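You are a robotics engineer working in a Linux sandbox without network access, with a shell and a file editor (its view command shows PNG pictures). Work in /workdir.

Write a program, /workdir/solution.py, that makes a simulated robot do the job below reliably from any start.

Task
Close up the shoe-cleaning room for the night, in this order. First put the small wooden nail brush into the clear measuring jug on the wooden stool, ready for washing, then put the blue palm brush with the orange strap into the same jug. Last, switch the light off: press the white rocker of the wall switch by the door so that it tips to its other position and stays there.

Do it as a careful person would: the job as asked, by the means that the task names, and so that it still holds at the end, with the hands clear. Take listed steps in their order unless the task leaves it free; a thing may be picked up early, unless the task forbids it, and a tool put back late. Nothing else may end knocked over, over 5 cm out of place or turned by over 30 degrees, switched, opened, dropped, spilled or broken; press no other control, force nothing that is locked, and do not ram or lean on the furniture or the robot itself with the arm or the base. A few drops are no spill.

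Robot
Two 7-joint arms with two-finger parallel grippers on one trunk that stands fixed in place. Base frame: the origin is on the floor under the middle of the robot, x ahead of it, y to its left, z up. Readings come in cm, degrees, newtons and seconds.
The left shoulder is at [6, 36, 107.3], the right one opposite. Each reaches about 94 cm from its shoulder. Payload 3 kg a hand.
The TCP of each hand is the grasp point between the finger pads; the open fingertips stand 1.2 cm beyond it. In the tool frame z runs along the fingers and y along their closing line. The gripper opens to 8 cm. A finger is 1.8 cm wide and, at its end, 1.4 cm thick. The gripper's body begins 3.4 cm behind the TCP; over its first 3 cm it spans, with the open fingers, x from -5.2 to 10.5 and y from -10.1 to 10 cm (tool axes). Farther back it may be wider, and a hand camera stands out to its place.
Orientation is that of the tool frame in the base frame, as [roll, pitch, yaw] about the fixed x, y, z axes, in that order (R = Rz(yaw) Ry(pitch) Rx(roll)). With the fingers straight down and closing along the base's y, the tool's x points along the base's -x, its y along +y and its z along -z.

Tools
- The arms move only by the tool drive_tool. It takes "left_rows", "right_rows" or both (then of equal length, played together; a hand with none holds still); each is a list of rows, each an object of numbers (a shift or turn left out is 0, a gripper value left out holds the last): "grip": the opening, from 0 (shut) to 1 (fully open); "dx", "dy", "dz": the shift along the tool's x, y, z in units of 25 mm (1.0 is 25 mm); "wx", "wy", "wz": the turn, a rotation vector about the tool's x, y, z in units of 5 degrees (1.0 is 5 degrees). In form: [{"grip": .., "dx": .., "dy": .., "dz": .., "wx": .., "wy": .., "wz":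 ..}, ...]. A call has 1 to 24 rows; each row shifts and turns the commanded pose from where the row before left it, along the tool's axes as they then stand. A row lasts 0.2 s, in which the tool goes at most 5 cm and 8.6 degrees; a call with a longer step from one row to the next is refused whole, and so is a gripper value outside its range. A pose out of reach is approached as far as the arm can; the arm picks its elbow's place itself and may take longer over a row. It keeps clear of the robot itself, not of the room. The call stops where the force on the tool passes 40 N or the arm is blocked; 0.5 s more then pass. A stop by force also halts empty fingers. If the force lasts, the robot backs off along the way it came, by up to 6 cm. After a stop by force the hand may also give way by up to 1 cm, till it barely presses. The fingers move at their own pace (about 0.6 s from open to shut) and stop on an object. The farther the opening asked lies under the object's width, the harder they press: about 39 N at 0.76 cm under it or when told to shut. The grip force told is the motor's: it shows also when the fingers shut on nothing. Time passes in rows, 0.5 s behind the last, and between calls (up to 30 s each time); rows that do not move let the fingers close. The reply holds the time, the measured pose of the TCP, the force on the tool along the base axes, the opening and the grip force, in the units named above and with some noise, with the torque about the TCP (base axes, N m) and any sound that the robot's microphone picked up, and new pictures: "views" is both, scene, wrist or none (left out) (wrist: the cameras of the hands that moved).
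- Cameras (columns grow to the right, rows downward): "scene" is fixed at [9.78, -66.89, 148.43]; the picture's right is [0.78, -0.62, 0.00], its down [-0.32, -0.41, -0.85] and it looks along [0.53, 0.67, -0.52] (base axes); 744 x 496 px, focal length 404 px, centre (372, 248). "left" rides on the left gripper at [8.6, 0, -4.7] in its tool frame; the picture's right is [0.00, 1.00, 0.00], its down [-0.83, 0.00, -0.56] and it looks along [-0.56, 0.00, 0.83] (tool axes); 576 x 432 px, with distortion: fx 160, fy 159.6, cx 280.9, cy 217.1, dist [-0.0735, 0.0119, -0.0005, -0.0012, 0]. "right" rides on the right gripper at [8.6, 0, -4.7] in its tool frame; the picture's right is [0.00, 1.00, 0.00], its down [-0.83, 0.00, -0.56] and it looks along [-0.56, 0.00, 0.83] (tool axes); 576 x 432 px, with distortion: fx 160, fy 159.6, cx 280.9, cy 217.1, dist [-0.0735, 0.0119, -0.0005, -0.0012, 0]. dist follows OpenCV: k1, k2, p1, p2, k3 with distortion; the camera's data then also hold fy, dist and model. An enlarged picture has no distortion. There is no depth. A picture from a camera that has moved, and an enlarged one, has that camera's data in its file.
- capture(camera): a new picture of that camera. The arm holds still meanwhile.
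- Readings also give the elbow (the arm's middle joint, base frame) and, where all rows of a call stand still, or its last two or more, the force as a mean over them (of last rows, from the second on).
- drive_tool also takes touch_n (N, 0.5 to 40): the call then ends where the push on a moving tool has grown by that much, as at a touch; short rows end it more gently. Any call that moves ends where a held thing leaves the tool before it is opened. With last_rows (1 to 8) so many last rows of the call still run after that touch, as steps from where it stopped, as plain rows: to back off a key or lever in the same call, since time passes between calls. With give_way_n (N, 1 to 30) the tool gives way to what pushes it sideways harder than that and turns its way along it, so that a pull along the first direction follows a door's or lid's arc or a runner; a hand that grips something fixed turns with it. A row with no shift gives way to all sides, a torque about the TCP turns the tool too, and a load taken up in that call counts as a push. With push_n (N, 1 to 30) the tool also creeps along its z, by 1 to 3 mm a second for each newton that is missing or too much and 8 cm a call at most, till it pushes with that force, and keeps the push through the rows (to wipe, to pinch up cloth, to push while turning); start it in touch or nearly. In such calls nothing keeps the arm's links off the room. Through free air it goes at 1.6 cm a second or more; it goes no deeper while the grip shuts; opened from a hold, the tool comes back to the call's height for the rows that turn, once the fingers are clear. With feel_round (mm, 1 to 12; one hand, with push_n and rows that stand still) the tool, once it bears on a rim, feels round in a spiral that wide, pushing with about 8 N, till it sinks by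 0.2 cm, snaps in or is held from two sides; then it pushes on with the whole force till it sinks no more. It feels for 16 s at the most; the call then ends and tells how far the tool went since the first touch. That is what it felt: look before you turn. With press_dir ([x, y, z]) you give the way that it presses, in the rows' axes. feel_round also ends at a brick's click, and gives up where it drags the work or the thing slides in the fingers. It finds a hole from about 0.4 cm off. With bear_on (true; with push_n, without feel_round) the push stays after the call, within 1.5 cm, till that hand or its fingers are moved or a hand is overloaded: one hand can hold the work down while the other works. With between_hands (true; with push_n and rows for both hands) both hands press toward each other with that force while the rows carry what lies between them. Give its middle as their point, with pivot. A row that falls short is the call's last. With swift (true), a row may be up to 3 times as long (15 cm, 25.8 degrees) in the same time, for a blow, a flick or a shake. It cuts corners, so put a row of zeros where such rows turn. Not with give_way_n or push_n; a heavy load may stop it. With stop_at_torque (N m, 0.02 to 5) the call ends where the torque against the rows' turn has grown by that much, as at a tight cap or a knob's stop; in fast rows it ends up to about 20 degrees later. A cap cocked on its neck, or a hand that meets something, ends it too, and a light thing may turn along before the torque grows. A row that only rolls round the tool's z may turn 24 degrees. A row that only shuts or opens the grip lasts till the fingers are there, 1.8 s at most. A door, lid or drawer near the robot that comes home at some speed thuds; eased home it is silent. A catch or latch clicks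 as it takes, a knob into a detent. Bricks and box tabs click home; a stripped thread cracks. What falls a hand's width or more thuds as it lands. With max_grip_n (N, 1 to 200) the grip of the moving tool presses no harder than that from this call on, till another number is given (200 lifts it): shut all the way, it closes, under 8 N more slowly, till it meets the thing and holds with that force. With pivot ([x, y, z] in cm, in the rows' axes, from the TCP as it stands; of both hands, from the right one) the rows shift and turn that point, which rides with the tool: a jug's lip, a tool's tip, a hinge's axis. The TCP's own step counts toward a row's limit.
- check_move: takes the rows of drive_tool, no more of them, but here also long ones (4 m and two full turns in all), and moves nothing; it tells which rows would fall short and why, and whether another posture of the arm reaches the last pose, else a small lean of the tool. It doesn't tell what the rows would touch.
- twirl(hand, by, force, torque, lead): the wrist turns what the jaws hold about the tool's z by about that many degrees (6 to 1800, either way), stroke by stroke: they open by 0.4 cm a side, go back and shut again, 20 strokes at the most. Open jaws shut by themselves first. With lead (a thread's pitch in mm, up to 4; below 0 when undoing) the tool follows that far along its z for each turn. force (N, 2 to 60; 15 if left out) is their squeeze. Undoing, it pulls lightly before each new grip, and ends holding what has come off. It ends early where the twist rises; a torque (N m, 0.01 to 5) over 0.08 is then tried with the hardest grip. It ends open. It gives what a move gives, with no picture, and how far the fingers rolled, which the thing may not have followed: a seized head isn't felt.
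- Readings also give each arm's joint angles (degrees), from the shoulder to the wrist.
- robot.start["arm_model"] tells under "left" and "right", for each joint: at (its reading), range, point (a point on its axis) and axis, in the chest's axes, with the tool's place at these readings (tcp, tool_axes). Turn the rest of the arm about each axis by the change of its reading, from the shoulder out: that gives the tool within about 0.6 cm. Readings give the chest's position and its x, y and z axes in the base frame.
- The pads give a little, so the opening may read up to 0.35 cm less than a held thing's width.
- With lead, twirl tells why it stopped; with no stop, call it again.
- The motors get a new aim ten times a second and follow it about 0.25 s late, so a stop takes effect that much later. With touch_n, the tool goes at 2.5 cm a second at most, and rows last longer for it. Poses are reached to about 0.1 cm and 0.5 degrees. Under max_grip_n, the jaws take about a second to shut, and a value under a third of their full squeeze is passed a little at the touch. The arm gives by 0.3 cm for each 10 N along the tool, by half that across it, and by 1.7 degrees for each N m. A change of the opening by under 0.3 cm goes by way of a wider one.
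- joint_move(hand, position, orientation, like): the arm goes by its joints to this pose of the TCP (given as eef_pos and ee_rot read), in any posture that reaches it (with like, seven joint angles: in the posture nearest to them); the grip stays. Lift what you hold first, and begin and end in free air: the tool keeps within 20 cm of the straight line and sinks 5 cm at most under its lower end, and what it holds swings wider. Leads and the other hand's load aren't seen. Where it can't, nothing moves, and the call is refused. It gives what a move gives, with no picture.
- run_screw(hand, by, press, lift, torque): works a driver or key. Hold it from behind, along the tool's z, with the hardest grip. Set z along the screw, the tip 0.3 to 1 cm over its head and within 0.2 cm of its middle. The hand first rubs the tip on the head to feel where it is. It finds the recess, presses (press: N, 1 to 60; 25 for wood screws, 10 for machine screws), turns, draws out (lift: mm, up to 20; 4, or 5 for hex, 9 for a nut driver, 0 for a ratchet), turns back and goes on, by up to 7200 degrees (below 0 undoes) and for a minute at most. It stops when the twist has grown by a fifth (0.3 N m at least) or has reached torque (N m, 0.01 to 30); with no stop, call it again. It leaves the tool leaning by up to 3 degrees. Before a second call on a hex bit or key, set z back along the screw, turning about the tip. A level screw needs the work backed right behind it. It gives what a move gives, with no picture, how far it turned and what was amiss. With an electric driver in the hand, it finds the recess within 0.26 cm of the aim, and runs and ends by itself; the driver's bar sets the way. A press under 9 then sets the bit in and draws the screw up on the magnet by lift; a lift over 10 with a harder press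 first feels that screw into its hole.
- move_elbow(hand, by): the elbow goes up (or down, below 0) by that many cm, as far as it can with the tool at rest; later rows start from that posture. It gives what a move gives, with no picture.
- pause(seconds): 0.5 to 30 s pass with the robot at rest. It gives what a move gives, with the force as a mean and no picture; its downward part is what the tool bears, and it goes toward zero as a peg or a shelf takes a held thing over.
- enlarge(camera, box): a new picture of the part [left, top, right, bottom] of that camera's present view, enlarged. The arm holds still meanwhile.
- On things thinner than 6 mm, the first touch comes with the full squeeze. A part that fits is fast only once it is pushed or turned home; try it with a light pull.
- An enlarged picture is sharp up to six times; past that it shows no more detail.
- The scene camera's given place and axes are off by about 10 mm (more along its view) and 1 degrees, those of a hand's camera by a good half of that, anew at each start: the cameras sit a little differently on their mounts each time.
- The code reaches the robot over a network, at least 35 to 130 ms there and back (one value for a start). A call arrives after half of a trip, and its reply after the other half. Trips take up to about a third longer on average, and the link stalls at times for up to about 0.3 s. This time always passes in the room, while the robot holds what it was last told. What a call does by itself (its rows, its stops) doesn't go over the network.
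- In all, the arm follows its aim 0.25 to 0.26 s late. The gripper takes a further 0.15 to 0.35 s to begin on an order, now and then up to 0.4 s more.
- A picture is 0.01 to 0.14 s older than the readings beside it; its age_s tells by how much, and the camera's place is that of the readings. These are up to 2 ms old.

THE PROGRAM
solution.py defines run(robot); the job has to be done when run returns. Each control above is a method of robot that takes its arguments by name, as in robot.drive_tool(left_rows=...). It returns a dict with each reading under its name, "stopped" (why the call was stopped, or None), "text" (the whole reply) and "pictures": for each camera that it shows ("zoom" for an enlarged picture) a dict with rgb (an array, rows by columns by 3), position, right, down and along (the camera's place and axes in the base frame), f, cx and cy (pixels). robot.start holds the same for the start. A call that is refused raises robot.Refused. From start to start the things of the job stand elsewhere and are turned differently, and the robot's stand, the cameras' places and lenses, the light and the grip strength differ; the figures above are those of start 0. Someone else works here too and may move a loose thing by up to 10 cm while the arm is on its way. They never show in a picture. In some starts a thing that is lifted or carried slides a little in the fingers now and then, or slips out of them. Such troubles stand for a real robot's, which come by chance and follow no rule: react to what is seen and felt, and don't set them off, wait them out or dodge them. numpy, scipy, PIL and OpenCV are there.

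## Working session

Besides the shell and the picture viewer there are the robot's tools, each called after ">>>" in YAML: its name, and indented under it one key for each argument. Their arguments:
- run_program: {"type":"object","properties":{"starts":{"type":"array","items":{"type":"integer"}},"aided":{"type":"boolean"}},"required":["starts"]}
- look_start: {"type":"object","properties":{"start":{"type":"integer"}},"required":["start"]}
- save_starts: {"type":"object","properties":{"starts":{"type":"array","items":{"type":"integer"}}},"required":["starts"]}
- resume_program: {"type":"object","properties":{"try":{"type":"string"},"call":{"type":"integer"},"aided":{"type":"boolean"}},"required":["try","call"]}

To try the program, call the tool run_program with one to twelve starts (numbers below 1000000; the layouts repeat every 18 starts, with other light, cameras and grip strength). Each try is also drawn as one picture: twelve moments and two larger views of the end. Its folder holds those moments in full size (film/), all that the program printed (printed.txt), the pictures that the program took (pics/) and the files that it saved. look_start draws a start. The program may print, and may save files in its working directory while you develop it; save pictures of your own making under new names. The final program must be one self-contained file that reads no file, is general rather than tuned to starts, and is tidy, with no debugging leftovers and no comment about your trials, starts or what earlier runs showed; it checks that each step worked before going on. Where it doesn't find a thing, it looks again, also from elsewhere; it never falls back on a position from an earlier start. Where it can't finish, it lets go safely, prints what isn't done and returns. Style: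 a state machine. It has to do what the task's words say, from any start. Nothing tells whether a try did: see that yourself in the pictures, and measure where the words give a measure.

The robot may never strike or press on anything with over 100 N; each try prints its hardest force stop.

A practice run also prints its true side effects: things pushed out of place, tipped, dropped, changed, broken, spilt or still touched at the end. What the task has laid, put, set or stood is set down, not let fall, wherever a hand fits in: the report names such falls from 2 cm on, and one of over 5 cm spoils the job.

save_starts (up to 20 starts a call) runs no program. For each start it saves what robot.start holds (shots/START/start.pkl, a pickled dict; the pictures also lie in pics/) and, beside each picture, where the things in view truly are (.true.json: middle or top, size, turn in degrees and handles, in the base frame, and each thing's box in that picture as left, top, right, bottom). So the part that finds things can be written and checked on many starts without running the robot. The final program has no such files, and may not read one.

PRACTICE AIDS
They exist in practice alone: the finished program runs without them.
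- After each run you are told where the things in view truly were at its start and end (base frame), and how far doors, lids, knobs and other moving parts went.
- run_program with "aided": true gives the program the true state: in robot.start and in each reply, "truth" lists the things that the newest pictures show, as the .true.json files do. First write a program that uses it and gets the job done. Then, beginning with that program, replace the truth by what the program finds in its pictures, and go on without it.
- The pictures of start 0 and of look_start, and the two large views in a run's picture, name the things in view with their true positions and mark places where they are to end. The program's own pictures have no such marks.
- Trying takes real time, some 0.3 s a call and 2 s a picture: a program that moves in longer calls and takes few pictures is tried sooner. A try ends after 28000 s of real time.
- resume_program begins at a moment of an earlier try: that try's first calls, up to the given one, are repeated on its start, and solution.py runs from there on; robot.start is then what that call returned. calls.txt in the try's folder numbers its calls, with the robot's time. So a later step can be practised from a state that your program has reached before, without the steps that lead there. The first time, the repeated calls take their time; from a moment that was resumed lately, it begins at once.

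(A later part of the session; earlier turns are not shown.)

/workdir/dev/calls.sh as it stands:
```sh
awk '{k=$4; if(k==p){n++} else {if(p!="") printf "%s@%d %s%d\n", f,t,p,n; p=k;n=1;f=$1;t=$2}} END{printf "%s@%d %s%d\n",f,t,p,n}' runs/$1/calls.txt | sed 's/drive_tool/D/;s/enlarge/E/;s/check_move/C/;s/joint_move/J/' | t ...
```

>>> run_program:
  starts: [3006,3007,3008,3009,3010,3011,3012,3013,3014,3015,3016,3017]
  aided: false

```text
start 3006: the program ran to its end; ended at 171 s after 156 calls; force stops 1, the hardest at 40 N; side effects: none; picture: runs/041_start3006/film.png
truly, at the start (base frame, cm): nail brush middle [52.1, -20.2, 51.7], turned -80.0 degrees; measuring jug middle [66.4, -15.0, 57.2], turned -154.0 degrees; blue palm brush middle [71.6, 24.7, 51.4], turned -15.0 degrees; light switch rocker middle [83.6, -15.0, 119.3], turned to 7.0 degrees (shut -7.0, open 7.0)
truly, at the end (base frame, cm): nail brush middle [67.6, -14.9, 52.1], turned -85.0 degrees; measuring jug middle [66.4, -15.6, 57.2], turned -154.0 degrees; blue palm brush middle [68.1, -15.1, 55.2], turned -37.0 degrees; light switch rocker middle [83.6, -15.0, 119.3], turned to -7.0 degrees (shut -7.0, open 7.0)
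truly, parts that move: light switch rocker turns from -7 (shut) to 7 (open) degrees: 7 at the start, -7 to 7 on the way, -7 at the end
Done: both brushes are in the jug and the light is off.

start 3007: the program ran to its end; ended at 169 s after 172 calls; force stops 0; side effects: none; picture: runs/041_start3007/film.png
truly, at the start (base frame, cm): nail brush middle [48.0, -13.4, 51.7], turned 143.0 degrees; measuring jug middle [68.9, -15.1, 57.2], turned -5.0 degrees; blue palm brush middle [38.3, 20.3, 51.4], turned 110.0 degrees; light switch rocker middle [78.6, -20.0, 119.3], turned to 7.0 degrees (shut -7.0, open 7.0)
truly, at the end (base frame, cm): nail brush middle [67.4, -14.7, 52.1], turned 144.0 degrees; measuring jug middle [68.8, -15.0, 57.2], turned -5.0 degrees; blue palm brush middle [67.3, -15.0, 55.2], turned 49.0 degrees; light switch rocker middle [78.6, -20.0, 119.3], turned to -6.9 degrees (shut -7.0, open 7.0)
truly, parts that move: light switch rocker turns from -7 (shut) to 7 (open) degrees: 7 at the start, -6.9 to 7 on the way, -6.9 at the end
Done: both brushes are in the jug and the light is off.

start 3008: the program ran to its end; ended at 180 s after 174 calls; force stops 0; side effects: none; picture: runs/041_start3008/film.png
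truly, at the start (base frame, cm): nail brush middle [37.6, 3.6, 51.7], turned 8.0 degrees; measuring jug middle [64.5, -4.2, 57.2], turned -89.0 degrees; blue palm brush middle [38.1, 15.4, 51.4], turned -12.0 degrees; light switch rocker middle [88.6, -15.0, 119.3], turned to 7.0 degrees (shut -7.0, open 7.0)
truly, at the end (base frame, cm): nail brush middle [64.5, -2.8, 52.1], turned 3.0 degrees; measuring jug middle [64.5, -4.3, 57.2], turned -89.0 degrees; blue palm brush middle [64.6, -2.9, 55.2], turned -19.0 degrees; light switch rocker middle [88.6, -15.0, 119.3], turned to -6.9 degrees (shut -7.0, open 7.0)
truly, parts that move: light switch rocker turns from -7 (shut) to 7 (open) degrees: 7 at the start, -6.9 to 7 on the way, -6.9 at the end
Done: both brushes are in the jug and the light is off.

start 3009: the program ran to its end; ended at 151 s after 149 calls; force stops 0; side effects: none; picture: runs/041_start3009/film.png
truly, at the start (base frame, cm): nail brush middle [46.6, -29.2, 51.7], turned -98.0 degrees; measuring jug middle [74.3, -0.9, 57.2], turned 20.0 degrees; blue palm brush middle [53.2, -2.1, 51.4], turned 113.0 degrees; light switch rocker middle [83.6, -20.0, 119.3], turned to 7.0 degrees (shut -7.0, open 7.0)
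truly, at the end (base frame, cm): nail brush middle [72.8, -1.3, 52.1], turned -136.0 degrees; measuring jug middle [74.3, -0.9, 57.2], turned 20.0 degrees; blue palm brush middle [72.9, -1.3, 55.2], turned 41.0 degrees; light switch rocker middle [83.6, -20.0, 119.3], turned to -6.9 degrees (shut -7.0, open 7.0)
truly, parts that move: light switch rocker turns from -7 (shut) to 7 (open) degrees: 7 at the start, -6.9 to 7 on the way, -6.9 at the end
Done: both brushes are in the jug and the light is off.

start 3010: the program ran to its end; ended at 148 s after 152 calls; force stops 0; side effects: none; picture: runs/041_start3010/film.png
truly, at the start (base frame, cm): nail brush middle [47.7, -22.0, 51.7], turned 10.0 degrees; measuring jug middle [57.1, 9.7, 57.2], turned 11.0 degrees; blue palm brush middle [32.5, 12.5, 51.4], turned -62.0 degrees; light switch rocker middle [88.6, -15.0, 119.3], turned to 7.0 degrees (shut -7.0, open 7.0)
truly, at the end (base frame, cm): nail brush middle [55.6, 9.6, 52.1], turned 27.0 degrees; measuring jug middle [57.2, 9.7, 57.2], turned 11.0 degrees; blue palm brush middle [55.9, 9.4, 55.2], turned -50.0 degrees; light switch rocker middle [88.6, -15.0, 119.3], turned to -6.9 degrees (shut -7.0, open 7.0)
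truly, parts that move: light switch rocker turns from -7 (shut) to 7 (open) degrees: 7 at the start, -6.9 to 7 on the way, -6.9 at the end
Done: both brushes are in the jug and the light is off.

start 3011: the program ran to its end; ended at 232 s after 240 calls; force stops 0; side effects: none; picture: runs/041_start3011/film.png
truly, at the start (base frame, cm): nail brush middle [42.5, -27.0, 51.7], turned -117.0 degrees; measuring jug middle [56.5, 2.1, 57.2], turned 143.0 degrees; blue palm brush middle [28.2, -1.7, 51.4], turned 8.0 degrees; light switch rocker middle [78.6, -20.0, 119.3], turned to 7.0 degrees (shut -7.0, open 7.0)
truly, at the end (base frame, cm): nail brush middle [57.7, 1.2, 52.1], turned -84.0 degrees; measuring jug middle [56.6, 2.1, 57.2], turned 142.0 degrees; blue palm brush middle [58.0, 1.1, 55.2], turned -1.0 degrees; light switch rocker middle [78.6, -20.0, 119.3], turned to -6.9 degrees (shut -7.0, open 7.0)
truly, parts that move: light switch rocker turns from -7 (shut) to 7 (open) degrees: 7 at the start, -6.9 to 7 on the way, -6.9 at the end
carry: the right hand did not get there: stopped in row 7 (right hand): the held thing left the tool; the commanded pose is now the measured one
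pick_up: the nail brush is not in the fingers
Done: both brushes are in the jug and the light is off.

start 3012: the program ran to its end; ended at 177 s after 172 calls; force stops 0; side effects: none; picture: runs/041_start3012/film.png
truly, at the start (base frame, cm): nail brush middle [51.0, -9.4, 51.7], turned -29.0 degrees; measuring jug middle [35.4, 2.9, 57.2], turned 72.0 degrees; blue palm brush middle [60.9, 17.3, 51.4], turned 74.0 degrees; light switch rocker middle [78.6, -15.0, 119.3], turned to 7.0 degrees (shut -7.0, open 7.0)
truly, at the end (base frame, cm): nail brush middle [34.9, 1.7, 52.1], turned -7.0 degrees; measuring jug middle [35.3, 2.9, 57.2], turned 72.0 degrees; blue palm brush middle [35.0, 1.7, 55.2], turned 39.0 degrees; light switch rocker middle [78.6, -15.0, 119.3], turned to -6.9 degrees (shut -7.0, open 7.0)
truly, parts that move: light switch rocker turns from -7 (shut) to 7 (open) degrees: 7 at the start, -6.9 to 7 on the way, -6.9 at the end
Done: both brushes are in the jug and the light is off.

start 3013: the program ran to its end; ended at 177 s after 176 calls; force stops 0; side effects: none; picture: runs/041_start3013/film.png
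truly, at the start (base frame, cm): nail brush middle [72.5, -19.9, 51.7], turned -147.0 degrees; measuring jug middle [74.2, 9.5, 57.2], turned 100.0 degrees; blue palm brush middle [77.5, 30.0, 51.4], turned 113.0 degrees; light switch rocker middle [83.6, -15.0, 119.3], turned to 7.0 degrees (shut -7.0, open 7.0)
truly, at the end (base frame, cm): nail brush middle [74.5, 8.1, 52.1], turned -146.0 degrees; measuring jug middle [74.3, 9.5, 57.2], turned 100.0 degrees; blue palm brush middle [74.9, 7.8, 55.2], turned 156.0 degrees; light switch rocker middle [83.6, -15.0, 119.3], turned to -6.9 degrees (shut -7.0, open 7.0)
truly, parts that move: light switch rocker turns from -7 (shut) to 7 (open) degrees: 7 at the start, -6.9 to 7 on the way, -6.9 at the end
Done: both brushes are in the jug and the light is off.

start 3014: the program ran to its end; ended at 150 s after 155 calls; force stops 0; side effects: none; picture: runs/041_start3014/film.png
truly, at the start (base frame, cm): nail brush middle [53.1, -23.9, 51.7], turned -50.0 degrees; measuring jug middle [63.5, 2.3, 57.2], turned 89.0 degrees; blue palm brush middle [62.2, 24.1, 51.4], turned 115.0 degrees; light switch rocker middle [83.6, -15.0, 119.3], turned to 7.0 degrees (shut -7.0, open 7.0)
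truly, at the end (base frame, cm): nail brush middle [63.4, 0.7, 52.1], turned -29.0 degrees; measuring jug middle [63.5, 2.2, 57.2], turned 89.0 degrees; blue palm brush middle [63.6, 0.7, 55.2], turned 87.0 degrees; light switch rocker middle [83.6, -15.0, 119.3], turned to -6.9 degrees (shut -7.0, open 7.0)
truly, parts that move: light switch rocker turns from -7 (shut) to 7 (open) degrees: 7 at the start, -6.9 to 7 on the way, -6.9 at the end
Done: both brushes are in the jug and the light is off.

start 3015: the program ran to its end; ended at 150 s after 153 calls; force stops 0; side effects: none; picture: runs/041_start3015/film.png
truly, at the start (base frame, cm): nail brush middle [45.2, -32.8, 51.7], turned -29.0 degrees; measuring jug middle [49.7, 16.1, 57.2], turned 60.0 degrees; blue palm brush middle [34.3, 14.6, 51.4], turned 129.0 degrees; light switch rocker middle [83.6, -20.0, 119.3], turned to 7.0 degrees (shut -7.0, open 7.0)
truly, at the end (base frame, cm): nail brush middle [49.0, 14.8, 52.1], turned 22.0 degrees; measuring jug middle [49.7, 16.1, 57.2], turned 60.0 degrees; blue palm brush middle [49.0, 15.0, 55.2], turned 124.0 degrees; light switch rocker middle [83.6, -20.0, 119.3], turned to -6.9 degrees (shut -7.0, open 7.0)
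truly, parts that move: light switch rocker turns from -7 (shut) to 7 (open) degrees: 7 at the start, -6.9 to 7 on the way, -6.9 at the end
Done: both brushes are in the jug and the light is off.

start 3016: the program ran to its end; ended at 163 s after 155 calls; force stops 0; side effects: none; picture: runs/041_start3016/film.png
truly, at the start (base frame, cm): nail brush middle [61.0, -10.2, 51.7], turned -92.0 degrees; measuring jug middle [49.0, 21.3, 57.2], turned 163.0 degrees; blue palm brush middle [44.3, 6.4, 51.4], turned 25.0 degrees; light switch rocker middle [83.6, -15.0, 119.3], turned to 7.0 degrees (shut -7.0, open 7.0)
truly, at the end (base frame, cm): nail brush middle [50.6, 21.0, 52.1], turned -69.0 degrees; measuring jug middle [49.0, 21.3, 57.2], turned 163.0 degrees; blue palm brush middle [50.2, 20.5, 55.2], turned 31.0 degrees; light switch rocker middle [83.6, -15.0, 119.3], turned to -6.9 degrees (shut -7.0, open 7.0)
truly, parts that move: light switch rocker turns from -7 (shut) to 7 (open) degrees: 7 at the start, -6.9 to 7 on the way, -6.9 at the end
Done: both brushes are in the jug and the light is off.

start 3017: the program ran to its end; ended at 191 s after 182 calls; force stops 0; side effects: none; picture: runs/041_start3017/film.png
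truly, at the start (base frame, cm): nail brush middle [45.6, -20.4, 51.7], turned -62.0 degrees; measuring jug middle [46.9, 2.7, 57.2], turned 118.0 degrees; blue palm brush middle [29.8, 12.1, 51.4], turned -115.0 degrees; light switch rocker middle [83.6, -10.0, 119.3], turned to 7.0 degrees (shut -7.0, open 7.0)
truly, at the end (base frame, cm): nail brush middle [47.4, 1.2, 52.1], turned -47.0 degrees; measuring jug middle [46.9, 2.7, 57.2], turned 118.0 degrees; blue palm brush middle [47.9, 1.6, 55.2], turned -135.0 degrees; light switch rocker middle [83.6, -10.0, 119.3], turned to -6.9 degrees (shut -7.0, open 7.0)
truly, parts that move: light switch rocker turns from -7 (shut) to 7 (open) degrees: 7 at the start, -6.9 to 7 on the way, -6.9 at the end
press_switch: the light did not go out
Done: both brushes are in the jug and the light is off.
```

```bash
cd /workdir && bash dev/calls.sh 041_start3006; grep -v "enlarge\|check_move" runs/041_start3006/calls.txt | awk 'NF>4' | head; echo; bash dev/calls.sh 041_start3017; sed -n '132,152p' runs/041_start3017/calls.txt | tr '\n' ';'; echo; sed -n '138,156p' runs/041_start3006/calls.txt | tr '\n' ';'
```

```text
1@0 E5;6@3 D2;8@5 E1;9@9 D1;10@9 E1;11@12 D3;14@16 E1;15@20 D1;16@20 E1;17@23 D2;19@28 E1;20@30 D1;21@30 E1;22@32 D1;23@33 E1;24@35 D1;25@35 E1;26@39 D1;27@39 E9;36@42 C2;38@47 D2;40@49 E6;46@56 D1;47
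@57 E6;53@61 D3;56@64 C1;57@69 D1;58@70 E6;64@72 D3;67@79 E3;70@82 D4;74@86 E3;77@90 D1;78@90 E9;87@93 C2;89@98 D2;91@99 E6;97@107 D1;98@107 E6;104@111 D3;107@114 C1;108@120 D2;110@122 E6;116@124 D2;1
18@127 E3;121@130 D4;125@134 E3;128@140 D2;130@141 E9;139@144 D16;155@171 J1;156@171 capture1;

1@0 E5;6@3 D2;8@5 E1;9@8 D1;10@8 E1;11@11 D3;14@16 E1;15@20 D1;16@20 E1;17@23 D2;19@28 E1;20@29 D1;21@29 E1;22@32 D1;23@32 E1;24@34 D1;25@34 E1;26@39 D1;27@39 E9;36@41 C2;38@46 D2;40@48 E6;46@55 D1;47
@55 E6;53@60 D3;56@63 C1;57@66 D1;58@66 E6;64@68 D2;66@73 E3;69@75 D4;73@79 E3;76@84 D1;77@84 E9;86@86 C2;88@92 D2;90@93 E6;96@101 D1;97@101 E6;103@105 D3;106@108 C1;107@112 D1;108@112 E6;114@114 D2;1
16@118 E3;119@121 D4;123@124 E3;126@128 D1;127@128 E9;136@132 D11;147@150 capture1;148@152 D2;150@154 E1;151@156 D1;152@156 E1;153@159 D1;154@159 E1;155@161 D1;156@161 E1;157@166 D1;158@167 J1;159@168
 E9;168@170 D14;182@190 capture1;
132 129.7 s enlarge;133 129.8 s enlarge;134 130.0 s enlarge;135 130.1 s enlarge;136 132.1 s drive_tool;137 135.5 s drive_tool;138 138.1 s drive_tool;139 138.8 s drive_tool;140 139.6 s drive_tool;141 140.4 s drive_tool;142 141.2 s drive_tool;143 142.4 s drive_tool;144 144.0 s drive_tool;145 149.3 s drive_tool;146 150.1 s drive_tool;147 150.2 s capture;148 152.4 s drive_tool;149 154.4 s drive_tool;150 154.4 s enlarge;151 156.2 s drive_tool;152 156.3 s enlarge;
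138 142.9 s enlarge;139 144.7 s drive_tool;140 148.3 s drive_tool;141 150.9 s drive_tool;142 151.7 s drive_tool;143 152.5 s drive_tool;144 153.3 s drive_tool;145 154.1 s drive_tool;146 154.9 s drive_tool;147 155.7 s drive_tool;148 156.5 s drive_tool;149 157.3 s drive_tool;150 158.2 s drive_tool;151 159.0 s drive_tool;152 160.0 s drive_tool;153 161.4 s drive_tool;154 166.6 s drive_tool;155 171.2 s joint_move;156 171.3 s capture;
```

View /workdir/runs/041_start3006/film.png

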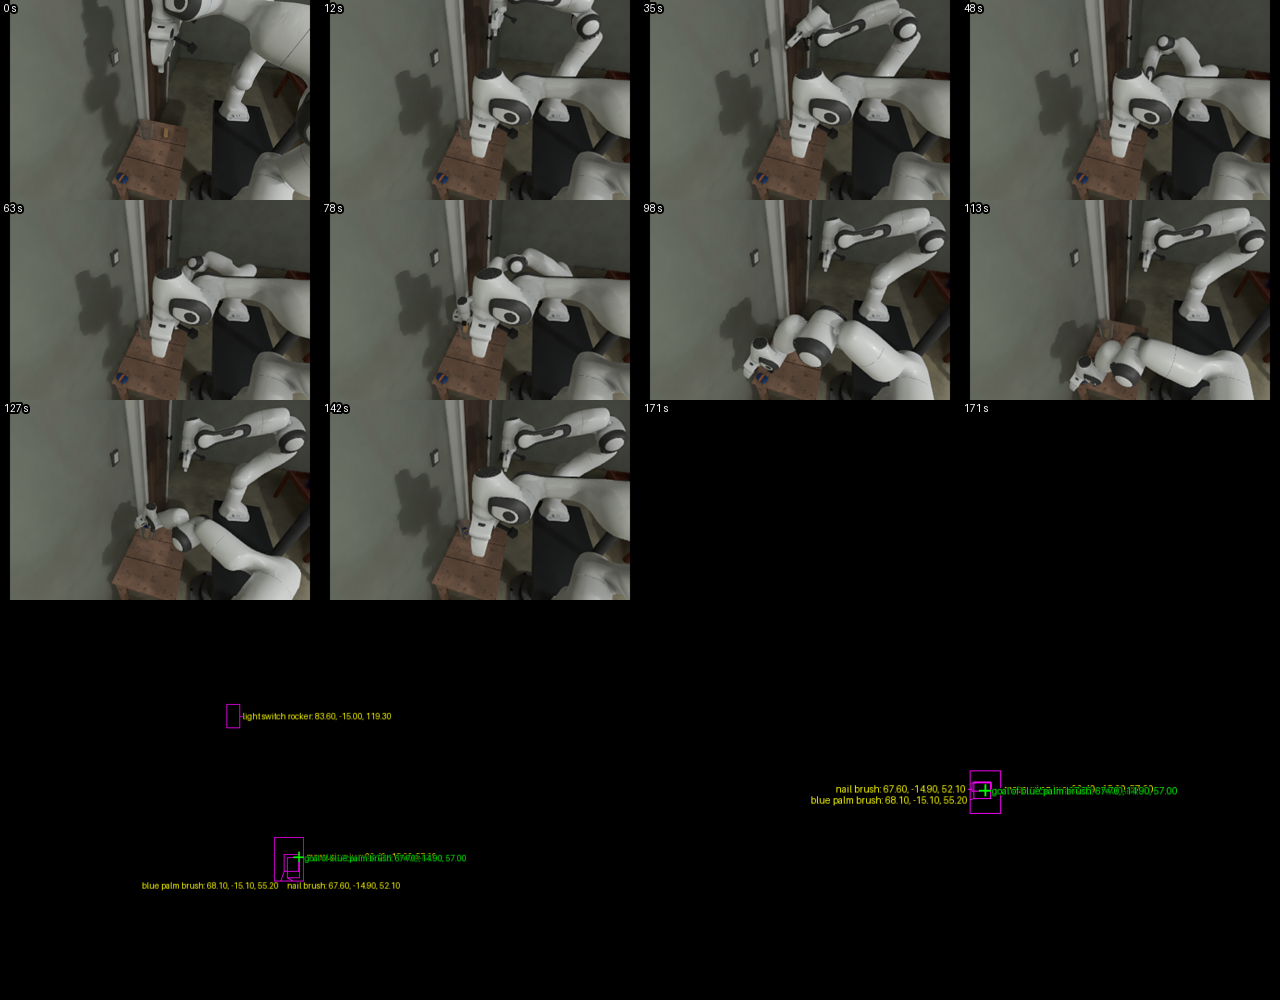

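```bash
cd /workdir && cat > solution.py <<'E'
def run(robot):
    s = robot.start
    print('stopped:', s.get('stopped'), '| heard:', s.get('heard'))
    print({k: s.get(k) for k in ('t', 'right_eef_pos', 'right_ee_rot', 'right_wrist_force', 'right_wrist_torque', 'right_joint angles', 'right_elbow')})
    r = robot.pause(seconds=1.0)
    print({k: r.get(k) for k in ('t', 'right_eef_pos', 'right_wrist_force')})
E
```

```text
(no output)
```

>>> resume_program:
  try: "041_start3006"
  call: 152
  aided: true

```text
start 3006: the program ran to its end; ended at 162 s after 1 calls; force stops 1, the hardest at 40 N; side effects: none; picture: runs/042_start3006/film.png
truly, at the start (base frame, cm): nail brush middle [52.1, -20.2, 51.7], turned -80.0 degrees; measuring jug middle [66.4, -15.0, 57.2], turned -154.0 degrees; blue palm brush middle [71.6, 24.7, 51.4], turned -15.0 degrees; light switch rocker middle [83.6, -15.0, 119.3], turned to 7.0 degrees (shut -7.0, open 7.0)
truly, at the end (base frame, cm): nail brush middle [67.6, -14.9, 52.1], turned -85.0 degrees; measuring jug middle [66.4, -15.6, 57.2], turned -154.0 degrees; blue palm brush middle [68.1, -15.1, 55.2], turned -37.0 degrees; light switch rocker middle [83.6, -15.0, 119.3], turned to -7.0 degrees (shut -7.0, open 7.0)
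truly, parts that move: light switch rocker turns from -7 (shut) to 7 (open) degrees: 7 at the start, -7 to 7 on the way, -7 at the end
stopped: stopped in row 1 (right hand): the force on the tool passed its limit at 40 N (the readings are from after the stop); the commanded pose is now the measured one | heard: click
{'t': 160.0, 'right_eef_pos': [82.12, -15.1, 120.93], 'right_ee_rot': [179.4, 70.0, 179.2], 'right_wrist_force': [0.3, -0.9, 0.0], 'right_wrist_torque': [0.0, -0.01, 0.02], 'right_joint angles': [-119.3, -32.9, 124.5, 99.3, -2.4, -7.1, 30.9], 'right_elbow': [22.16, -20.86, 131.51]}
{'t': 161.6, 'right_eef_pos': [82.12, -15.11, 120.94], 'right_wrist_force': [-0.4, 0.3, 0.2]}
```

>>> resume_program:
  try: "041_start3017"
  call: 143
  aided: true

```text
start 3017: the program ran to its end; ended at 144 s after 1 calls; force stops 0; side effects: light switch rocker1 is still touched; picture: runs/043_start3017/film.png
truly, at the start (base frame, cm): nail brush middle [45.6, -20.4, 51.7], turned -62.0 degrees; measuring jug middle [46.9, 2.7, 57.2], turned 118.0 degrees; blue palm brush middle [29.8, 12.1, 51.4], turned -115.0 degrees; light switch rocker middle [83.6, -10.0, 119.3], turned to 7.0 degrees (shut -7.0, open 7.0)
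truly, at the end (base frame, cm): nail brush middle [47.4, 1.2, 52.1], turned -47.0 degrees; measuring jug middle [46.9, 2.7, 57.2], turned 118.0 degrees; blue palm brush middle [47.9, 1.6, 55.2], turned -135.0 degrees; light switch rocker middle [83.6, -10.0, 119.3], turned to 6.3 degrees (shut -7.0, open 7.0)
truly, parts that move: light switch rocker turns from -7 (shut) to 7 (open) degrees: 7 at the start, 6.3 to 7 on the way, 6.3 at the end
stopped: stopped in row 1 (right hand): the force on the tool changed by as much as was asked; the commanded pose now lies on the row's line, as far along as the tool got | heard: None
{'t': 142.4, 'right_eef_pos': [81.68, -10.0, 120.84], 'right_ee_rot': [179.7, 70.2, 179.5], 'right_wrist_force': [-0.1, -0.2, 0.0], 'right_wrist_torque': [0.0, -0.03, 0.0], 'right_joint angles': [-114.6, -36.7, 120.4, 95.7, -10.7, -3.6, 43.7], 'right_elbow': [21.65, -18.84, 130.12]}
{'t': 144.0, 'right_eef_pos': [81.69, -10.02, 120.85], 'right_wrist_force': [-0.6, 0.4, -0.1]}
```

```bash
cd /workdir && cp dev/solution_final_v7.py solution.py; grep -h "click" runs/03[6]_*/log.txt | cut -c1-110 | head -12; grep -h "  switch" runs/036_*/log.txt | cut -c1-110 | head -12
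```

```text
[161s c152]    ! drive_tool None click {'right': ([86.98, -14.84, 120.88], 0.0)}
[148s c148]    ! drive_tool None click {'right': ([82.0, -20.15, 120.77], 0.0)}
[171s c169]    ! drive_tool None click {'right': ([86.95, -15.02, 120.71], 0.03)}
[179s c173]    ! drive_tool None click {'right': ([76.93, -19.87, 120.83], 0.0)}
[163s c173]    ! drive_tool None click {'right': ([77.01, -15.04, 120.82], 0.0)}
[155s c149]    ! drive_tool None click {'right': ([81.93, -15.05, 120.84], 0.01)}
[152s c149]    ! drive_tool None click {'right': ([81.94, -14.97, 120.71], 0.0)}
[187s c182]    ! drive_tool None click {'right': ([81.95, -20.04, 120.76], 0.01)}
[152s c147]    ! drive_tool None click {'right': ([81.97, -15.15, 120.89], 0.0)}
[184s c182]    ! drive_tool None click {'right': ([81.91, -10.19, 120.66], 0.0)}
[248s c222]    ! drive_tool None click {'right': ([71.94, -20.01, 120.83], 0.01)}
[242s c253]    ! drive_tool None click {'right': ([71.98, -20.07, 120.74], 0.0)}
[36s c25]      switch [ 88.56 -14.89 119.32] 1 [88.7, -15.0, 119.3]
[34s c25]      switch [ 83.84 -20.03 119.17] 1 [83.7, -20.0, 119.3]
[35s c25]      switch [ 88.73 -15.08 119.21] 1 [88.7, -15.0, 119.3]
[35s c25]      switch [ 78.54 -19.93 119.36] 1 [78.7, -20.0, 119.3]
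[34s c25]      switch [ 78.51 -15.04 119.42] 1 [78.7, -15.0, 119.3]
[35s c25]      switch [ 83.8  -15.08 119.21] 1 [83.7, -15.0, 119.3]
[35s c25]      switch [ 83.69 -14.96 119.29] 1 [83.7, -15.0, 119.3]
[35s c25]      switch [ 83.84 -20.   119.26] 1 [83.7, -20.0, 119.3]
[35s c25]      switch [ 84.02 -15.15 119.26] 1 [83.7, -15.0, 119.3]
[35s c25]      switch [ 83.74 -10.07 119.21] 1 [83.7, -10.0, 119.3]
[35s c25]      switch [ 73.41 -20.   119.46] 1 [73.7, -20.0, 119.3]
[33s c25]      switch [ 73.79 -20.04 119.29] 1 [73.7, -20.0, 119.3]
```

```bash
cd /workdir && md5sum solution.py dev/solution_final_v7.py && cat mk.sh && wc -l src/*.py && grep -n "def press_switch" -A 90 src/80_job.py
```

```text
93d9affe87fea833e8aad33df79ac409  solution.py
93d9affe87fea833e8aad33df79ac409  dev/solution_final_v7.py
#!/bin/bash
# mk.sh dev|final
cd /workdir
if [ "$1" = final ]; then cat src/*.py | grep -v 'if DEBUG' > solution.py; else cat src/*.py dev/harness.py $2 > solution.py; fi
python -c "import ast;ast.parse(open('solution.py').read())" && wc -l solution.py
   92 src/00_head.py
   87 src/10_view.py
  123 src/20_stool.py
  149 src/30_jug.py
  242 src/40_brush.py
   64 src/50_switch.py
  144 src/60_arm.py
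  273 src/70_plan.py
  405 src/80_job.py
 1579 total
361:    def press_switch(self):
362-        """Creep onto the half of the rocker that stands out till it clicks, and see the room go dark."""
363-        self.take_arm(self.arms[1])
364-        arm, axes = self.arm, pitched(70)
365-        edge = axes @ (-0.9, 0.0, 1.2)  # the edge of the fingertips that meets the rocker
366-        flush = make_pose(self.room.switch + self.room.proud_half * 0.7 * ROCKER_HALF_HEIGHT * UP - edge, axes)
367-        arm.set_opening(0.0)
368-        arm.move([shifted(flush, (-15.0, 0, 0)), shifted(flush, (-4.0, 0, 0))])
369-        arm.move([shifted(flush, (-1.3, 0, 0))], 0.3, touch_n=TOUCH)
370-        for depth in np.arange(-1.2, 0.7, 0.1):
371-            moved = arm.try_move([shifted(flush, (depth, 0, 0))], touch_n=5.0)
372-            if not moved or "click" in str(arm.readings.get("heard")) or arm.reading("wrist_force")[0] < -5.0:
373-                break
374-        arm.move([shifted(arm.aim, (-8.0, 0, 0))], 2.0)
375-        self.rest(arm)
376-        self.light_off = self.eyes.light_level() < 0.5 * self.lit_level
377-        if not self.light_off:
378-            self.room.switch = None
379-            raise Trouble("the light did not go out")
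380-        return None
381-
382-    def recover(self):
383-        """Get clear of whatever is near, and take the job up again where it stands."""
384-        if self.room.stool is None or self.room.switch is None:
385-            for arm in self.arms:
386-                self.rest(arm)
387-            return self.survey if self.room.stool is None else self.locate_switch
388-        self.arm.drive([{}])
389-        if self.held is not None and self.arm.holding():
390-            return self.carry
391-        self.let_go()
392-        return self.take_stock
393-
394-    def give_up(self):
395-        """Set down what is held, and draw the hands back."""
396-        if self.held is not None and self.arm.holding():
397-            self.set_down()
398-        self.let_go()
399-        for arm in self.arms:
400-            self.rest(arm)
401-        return None
402-
403-
404-def run(robot):
405-    Job(robot).run()
```

```bash
cd /workdir && cat src/00_head.py src/60_arm.py
```

```text
"""Close up the shoe-cleaning room: both brushes into the jug, then the light off.

All lengths are in cm and all angles in radians unless a name says degrees.
Places are in the robot's base frame. A pose is a 4 x 4 matrix.
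"""
import contextlib
import itertools
from typing import NamedTuple

import cv2
import numpy as np
from scipy.optimize import least_squares
from scipy.spatial.transform import Rotation

HANDS = ("left", "right")
UP = np.array([0.0, 0.0, 1.0])
FINGERS_DOWN = np.diag([-1.0, 1.0, -1.0])


class Trouble(Exception):
    """A step cannot be done as things stand."""


# ---------------------------------------------------------------- geometry

def turn(axis, angle):
    """Rotation matrices about the x, y or z axis."""
    return Rotation.from_rotvec(np.multiply.outer(angle, np.eye(3)["xyz".index(axis)])).as_matrix()


def make_pose(position, axes):
    position, axes = np.asarray(position, float), np.asarray(axes, float)
    pose = np.zeros(np.broadcast_shapes(position.shape[:-1], axes.shape[:-2]) + (4, 4))
    pose[..., :3, :3], pose[..., :3, 3], pose[..., 3, 3] = axes, position, 1.0
    return pose


def shifted(pose, shift):
    """The pose moved by a shift along the base axes."""
    return make_pose(pose[..., :3, 3] + shift, pose[..., :3, :3])


def place(pose, points):
    """Points of a pose's own frame in the outer frame."""
    return points @ np.swapaxes(pose[..., :3, :3], -1, -2) + pose[..., None, :3, 3]


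def unit(vector):
    return vector / np.linalg.norm(vector, axis=-1, keepdims=True)


def heading(pose):
    """The bearing of a pose's x axis."""
    return np.arctan2(pose[1, 0], pose[0, 0])


def excess(value, limit, scale):
    """The cost of a value that lies over its limit."""
    return (np.maximum(value - limit, 0) / scale) ** 2


def gap(a, b):
    """Distance and angle between two poses."""
    return (np.linalg.norm(a[:3, 3] - b[:3, 3]),
            Rotation.from_matrix(a[:3, :3].T @ b[:3, :3]).magnitude())


def between(a, b, step, degrees):
    """Evenly spaced poses after a, up to and including b."""
    distance, angle = gap(a, b)
    count = max(1, int(np.ceil(max(distance / step, np.degrees(angle) / degrees))))
    share = np.arange(1, count + 1)[:, None] / count
    spin = Rotation.from_matrix(a[:3, :3].T @ b[:3, :3]).as_rotvec()
    return make_pose(a[:3, 3] + share * (b[:3, 3] - a[:3, 3]),
                     a[:3, :3] @ Rotation.from_rotvec(share * spin).as_matrix())


def corners(low, high):
    return np.array(list(itertools.product(*zip(low, high))), float)


def corner_distance(aside, over):
    """Signed distance to a square corner, from the signed distances to its two faces."""
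    return np.hypot(np.maximum(aside, 0), np.maximum(over, 0)) + np.minimum(np.maximum(aside, over), 0)


def box_distance(points, low, high):
    """Signed distance from points to a box along the axes."""
    out = np.maximum(np.asarray(low) - points, points - np.asarray(high))
    return np.linalg.norm(np.maximum(out, 0), axis=-1) + np.minimum(out.max(axis=-1), 0)


# ---------------------------------------------------------------- the robot

FULL_OPENING = 8.0
WRIST_BACK, WRIST_ASIDE, WRIST_RADIUS = 20.7, 8.8, 6.5
WRIST_SWINGS = np.radians([-5.0, 17.0, 39.0])  # how far the arm holds its wrist's joint off the line to its shoulder
UPPER_ARM, FOREARM = 32.7, 39.3
PLATFORM = ((-60.0, -50.0, 0.0), (17.0, 50.0, 74.0))  # the robot's own table, with all under it
REST_PLACE, REST_JOINTS = np.array([42.0, 30.0, 112.0]), [0, -35, 0, 145, 0, 70, 0]


class Arm:
    """One arm with its gripper."""

    def __init__(self, robot, name):
        self.robot, self.name = robot, name
        self.readings = robot.start
        self.shoulder = np.add(robot.start["chest position"], robot.start["arm_model"][name]["point"][0])
        self.side = np.sign(self.shoulder[1])
        self.aim = self.pose()

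    def reading(self, name):
        return self.readings[f"{self.name}_{name}"]

    def pose(self):
        return make_pose(self.reading("eef_pos"),
                         Rotation.from_euler("xyz", self.reading("ee_rot"), degrees=True).as_matrix())

    def holding(self):
        return 1.5 < self.reading("width") < FULL_OPENING - 1.0 and self.reading("grip_force") > 5.0

    def easy_yaw(self, positions):
        """The yaw of the hand at which its last joint stands in the middle of its range."""
        x, y, _ = np.moveaxis(positions - self.shoulder, -1, 0)
        return np.arctan2(y, x) - self.side * np.pi / 4

    def twist(self, poses):
        """How far the hand is turned from its easy yaw."""
        spin = poses[..., :3, :3] @ FINGERS_DOWN
        yaw = np.arctan2(spin[..., 1, 0] - spin[..., 0, 1], spin[..., 0, 0] + spin[..., 1, 1])
        return (yaw - self.easy_yaw(poses[..., :3, 3]) + np.pi) % (2 * np.pi) - np.pi

    def strain(self, poses):
        """A cost that grows as the arm nears the ends of its joints; zero where it is at ease."""
        fingers = poses[..., :3, 2]
        flange = poses[..., :3, 3] - WRIST_BACK * fingers - self.shoulder
        lean = np.arctan2(np.sum(fingers[..., :2] * unit(flange[..., :2]), axis=-1), -fingers[..., 2])
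        out = np.linalg.norm(flange[..., :2], axis=-1) - WRIST_ASIDE * np.cos(lean)
        up = flange[..., 2] - WRIST_ASIDE * np.sin(lean)
        span = np.hypot(out, up)
        bend = np.arccos(np.minimum((span ** 2 + FOREARM ** 2 - UPPER_ARM ** 2) / (2 * span * FOREARM), 1.0))
        backward = np.degrees(bend + lean - np.arctan2(up, out))
        return excess(span, 66, 3) + excess(backward, 93, 15) + excess(np.degrees(np.abs(self.twist(poses))), 110, 25)

    def wrist(self, poses):
        """The middle of the wrist behind the hand, and the places between which its joint may lie beside that."""
        fingers = poses[..., None, :3, 2]
        flange = poses[..., None, :3, 3] - WRIST_BACK * fingers
        across = unit(np.cross(UP, flange - self.shoulder))
        inward = unit(np.cross(across, fingers))
        swing = self.side * WRIST_SWINGS[:, None] + 0.7 * np.sum(fingers * across, axis=-1, keepdims=True)
        joint = flange + WRIST_ASIDE * (np.cos(swing) * inward + np.sin(swing) * np.cross(fingers, inward))
        return np.concatenate([flange, joint], axis=-2)

    def rows(self, path):
        rows = []
        for start, end in zip([self.aim, *path], path):
            step = np.linalg.inv(start) @ end
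            values = np.append(step[:3, 3] / 2.5, Rotation.from_matrix(step[:3, :3]).as_rotvec(degrees=True) / 5)
            rows.append(dict(zip(("dx", "dy", "dz", "wx", "wy", "wz"), values.tolist())))
        return rows

    def can_follow(self, waypoints):
        reply = self.robot.check_move(**{f"{self.name}_rows": self.rows(waypoints)})
        if DEBUG: LOG.append(('check', self.name, reply["text"][:250]))
        return "fall short" not in reply["text"]

    def drive(self, rows, **options):
        self.readings = self.robot.drive_tool(**{f"{self.name}_rows": rows}, **options)

    def try_move(self, waypoints, step=4.0, **options):
        """Go through the waypoints in straight lines; tells whether the hand got there unhindered."""
        if gap(self.aim, self.pose())[0] > 0.2:
            self.aim = self.pose()
        path = [pose for start, end in zip([self.aim, *waypoints], waypoints) if max(gap(start, end)) > 1e-3
                for pose in between(start, end, step, 7.0)]
        for first in range(0, len(path), 24):
            part = path[first:first + 24]
            self.drive(self.rows(part), **options)
            distance, angle = gap(self.pose(), part[-1])
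            if self.readings["stopped"] or distance > 1.0 or angle > np.radians(4):
                self.aim = self.pose()
                return False
            self.aim = part[-1]
        return True

    def hindrance(self):
        return self.readings["stopped"] or "the arm fell short"

    def move(self, waypoints, step=4.0, **options):
        if not self.try_move(waypoints, step, **options):
            raise Trouble(f"the {self.name} hand did not get there: {self.hindrance()}")

    def unwind(self):
        """At rest, bring the elbow back over the shoulder if it has crept round. The hand ends where it is."""
        if abs(self.reading("joint angles")[0]) > 25:
            with contextlib.suppress(self.robot.Refused):
                self.readings = self.robot.joint_move(hand=self.name, position=self.reading("eef_pos"),
                                                      orientation=self.reading("ee_rot"), like=REST_JOINTS)
                self.aim = self.pose()

    def set_opening(self, opening):
        self.drive([{"grip": min(opening / FULL_OPENING, 1.0)}])


class Eyes:
    """The scene camera and the cameras on the hands."""

    def __init__(self, robot, arms):
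        self.robot = robot
        self.arms = {arm.name: arm for arm in arms}
        self.wide = {name: View(Camera(), robot.start["pictures"][name]) for name in ("scene", *self.arms)}
        self.mounts = {arm.name: np.linalg.inv(arm.pose()) @ self.wide[arm.name].told for arm in arms}
        self.trusted = []  # the names of the cameras whose mounts have been measured

    def look(self, points, names=None):
        """Enlarged pictures round these points, from those of the cameras that face them."""
        views = []
        for name in names or self.trusted:
            wide = self.wide[name]
            if name in self.arms:
                wide.told = self.arms[name].pose() @ self.mounts[name]
            pixels = np.clip(wide.project(points), 0, wide.size)
            low, high = pixels.min(axis=0), pixels.max(axis=0)
            if np.all(high - low > 4):
                half = wide.size / 2 * max(1 / 6, *((high - low) / wide.size))
                middle = np.clip((low + high) / 2, half, wide.size - half)
                reply = self.robot.enlarge(camera=name, box=[int(edge) for edge in (*middle - half, *middle + half)])
                views.append(View(wide.camera, reply["pictures"]["zoom"]))
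        return views

    def light_level(self):
        return self.robot.capture(camera="scene")["pictures"]["scene"]["rgb"].mean()
```

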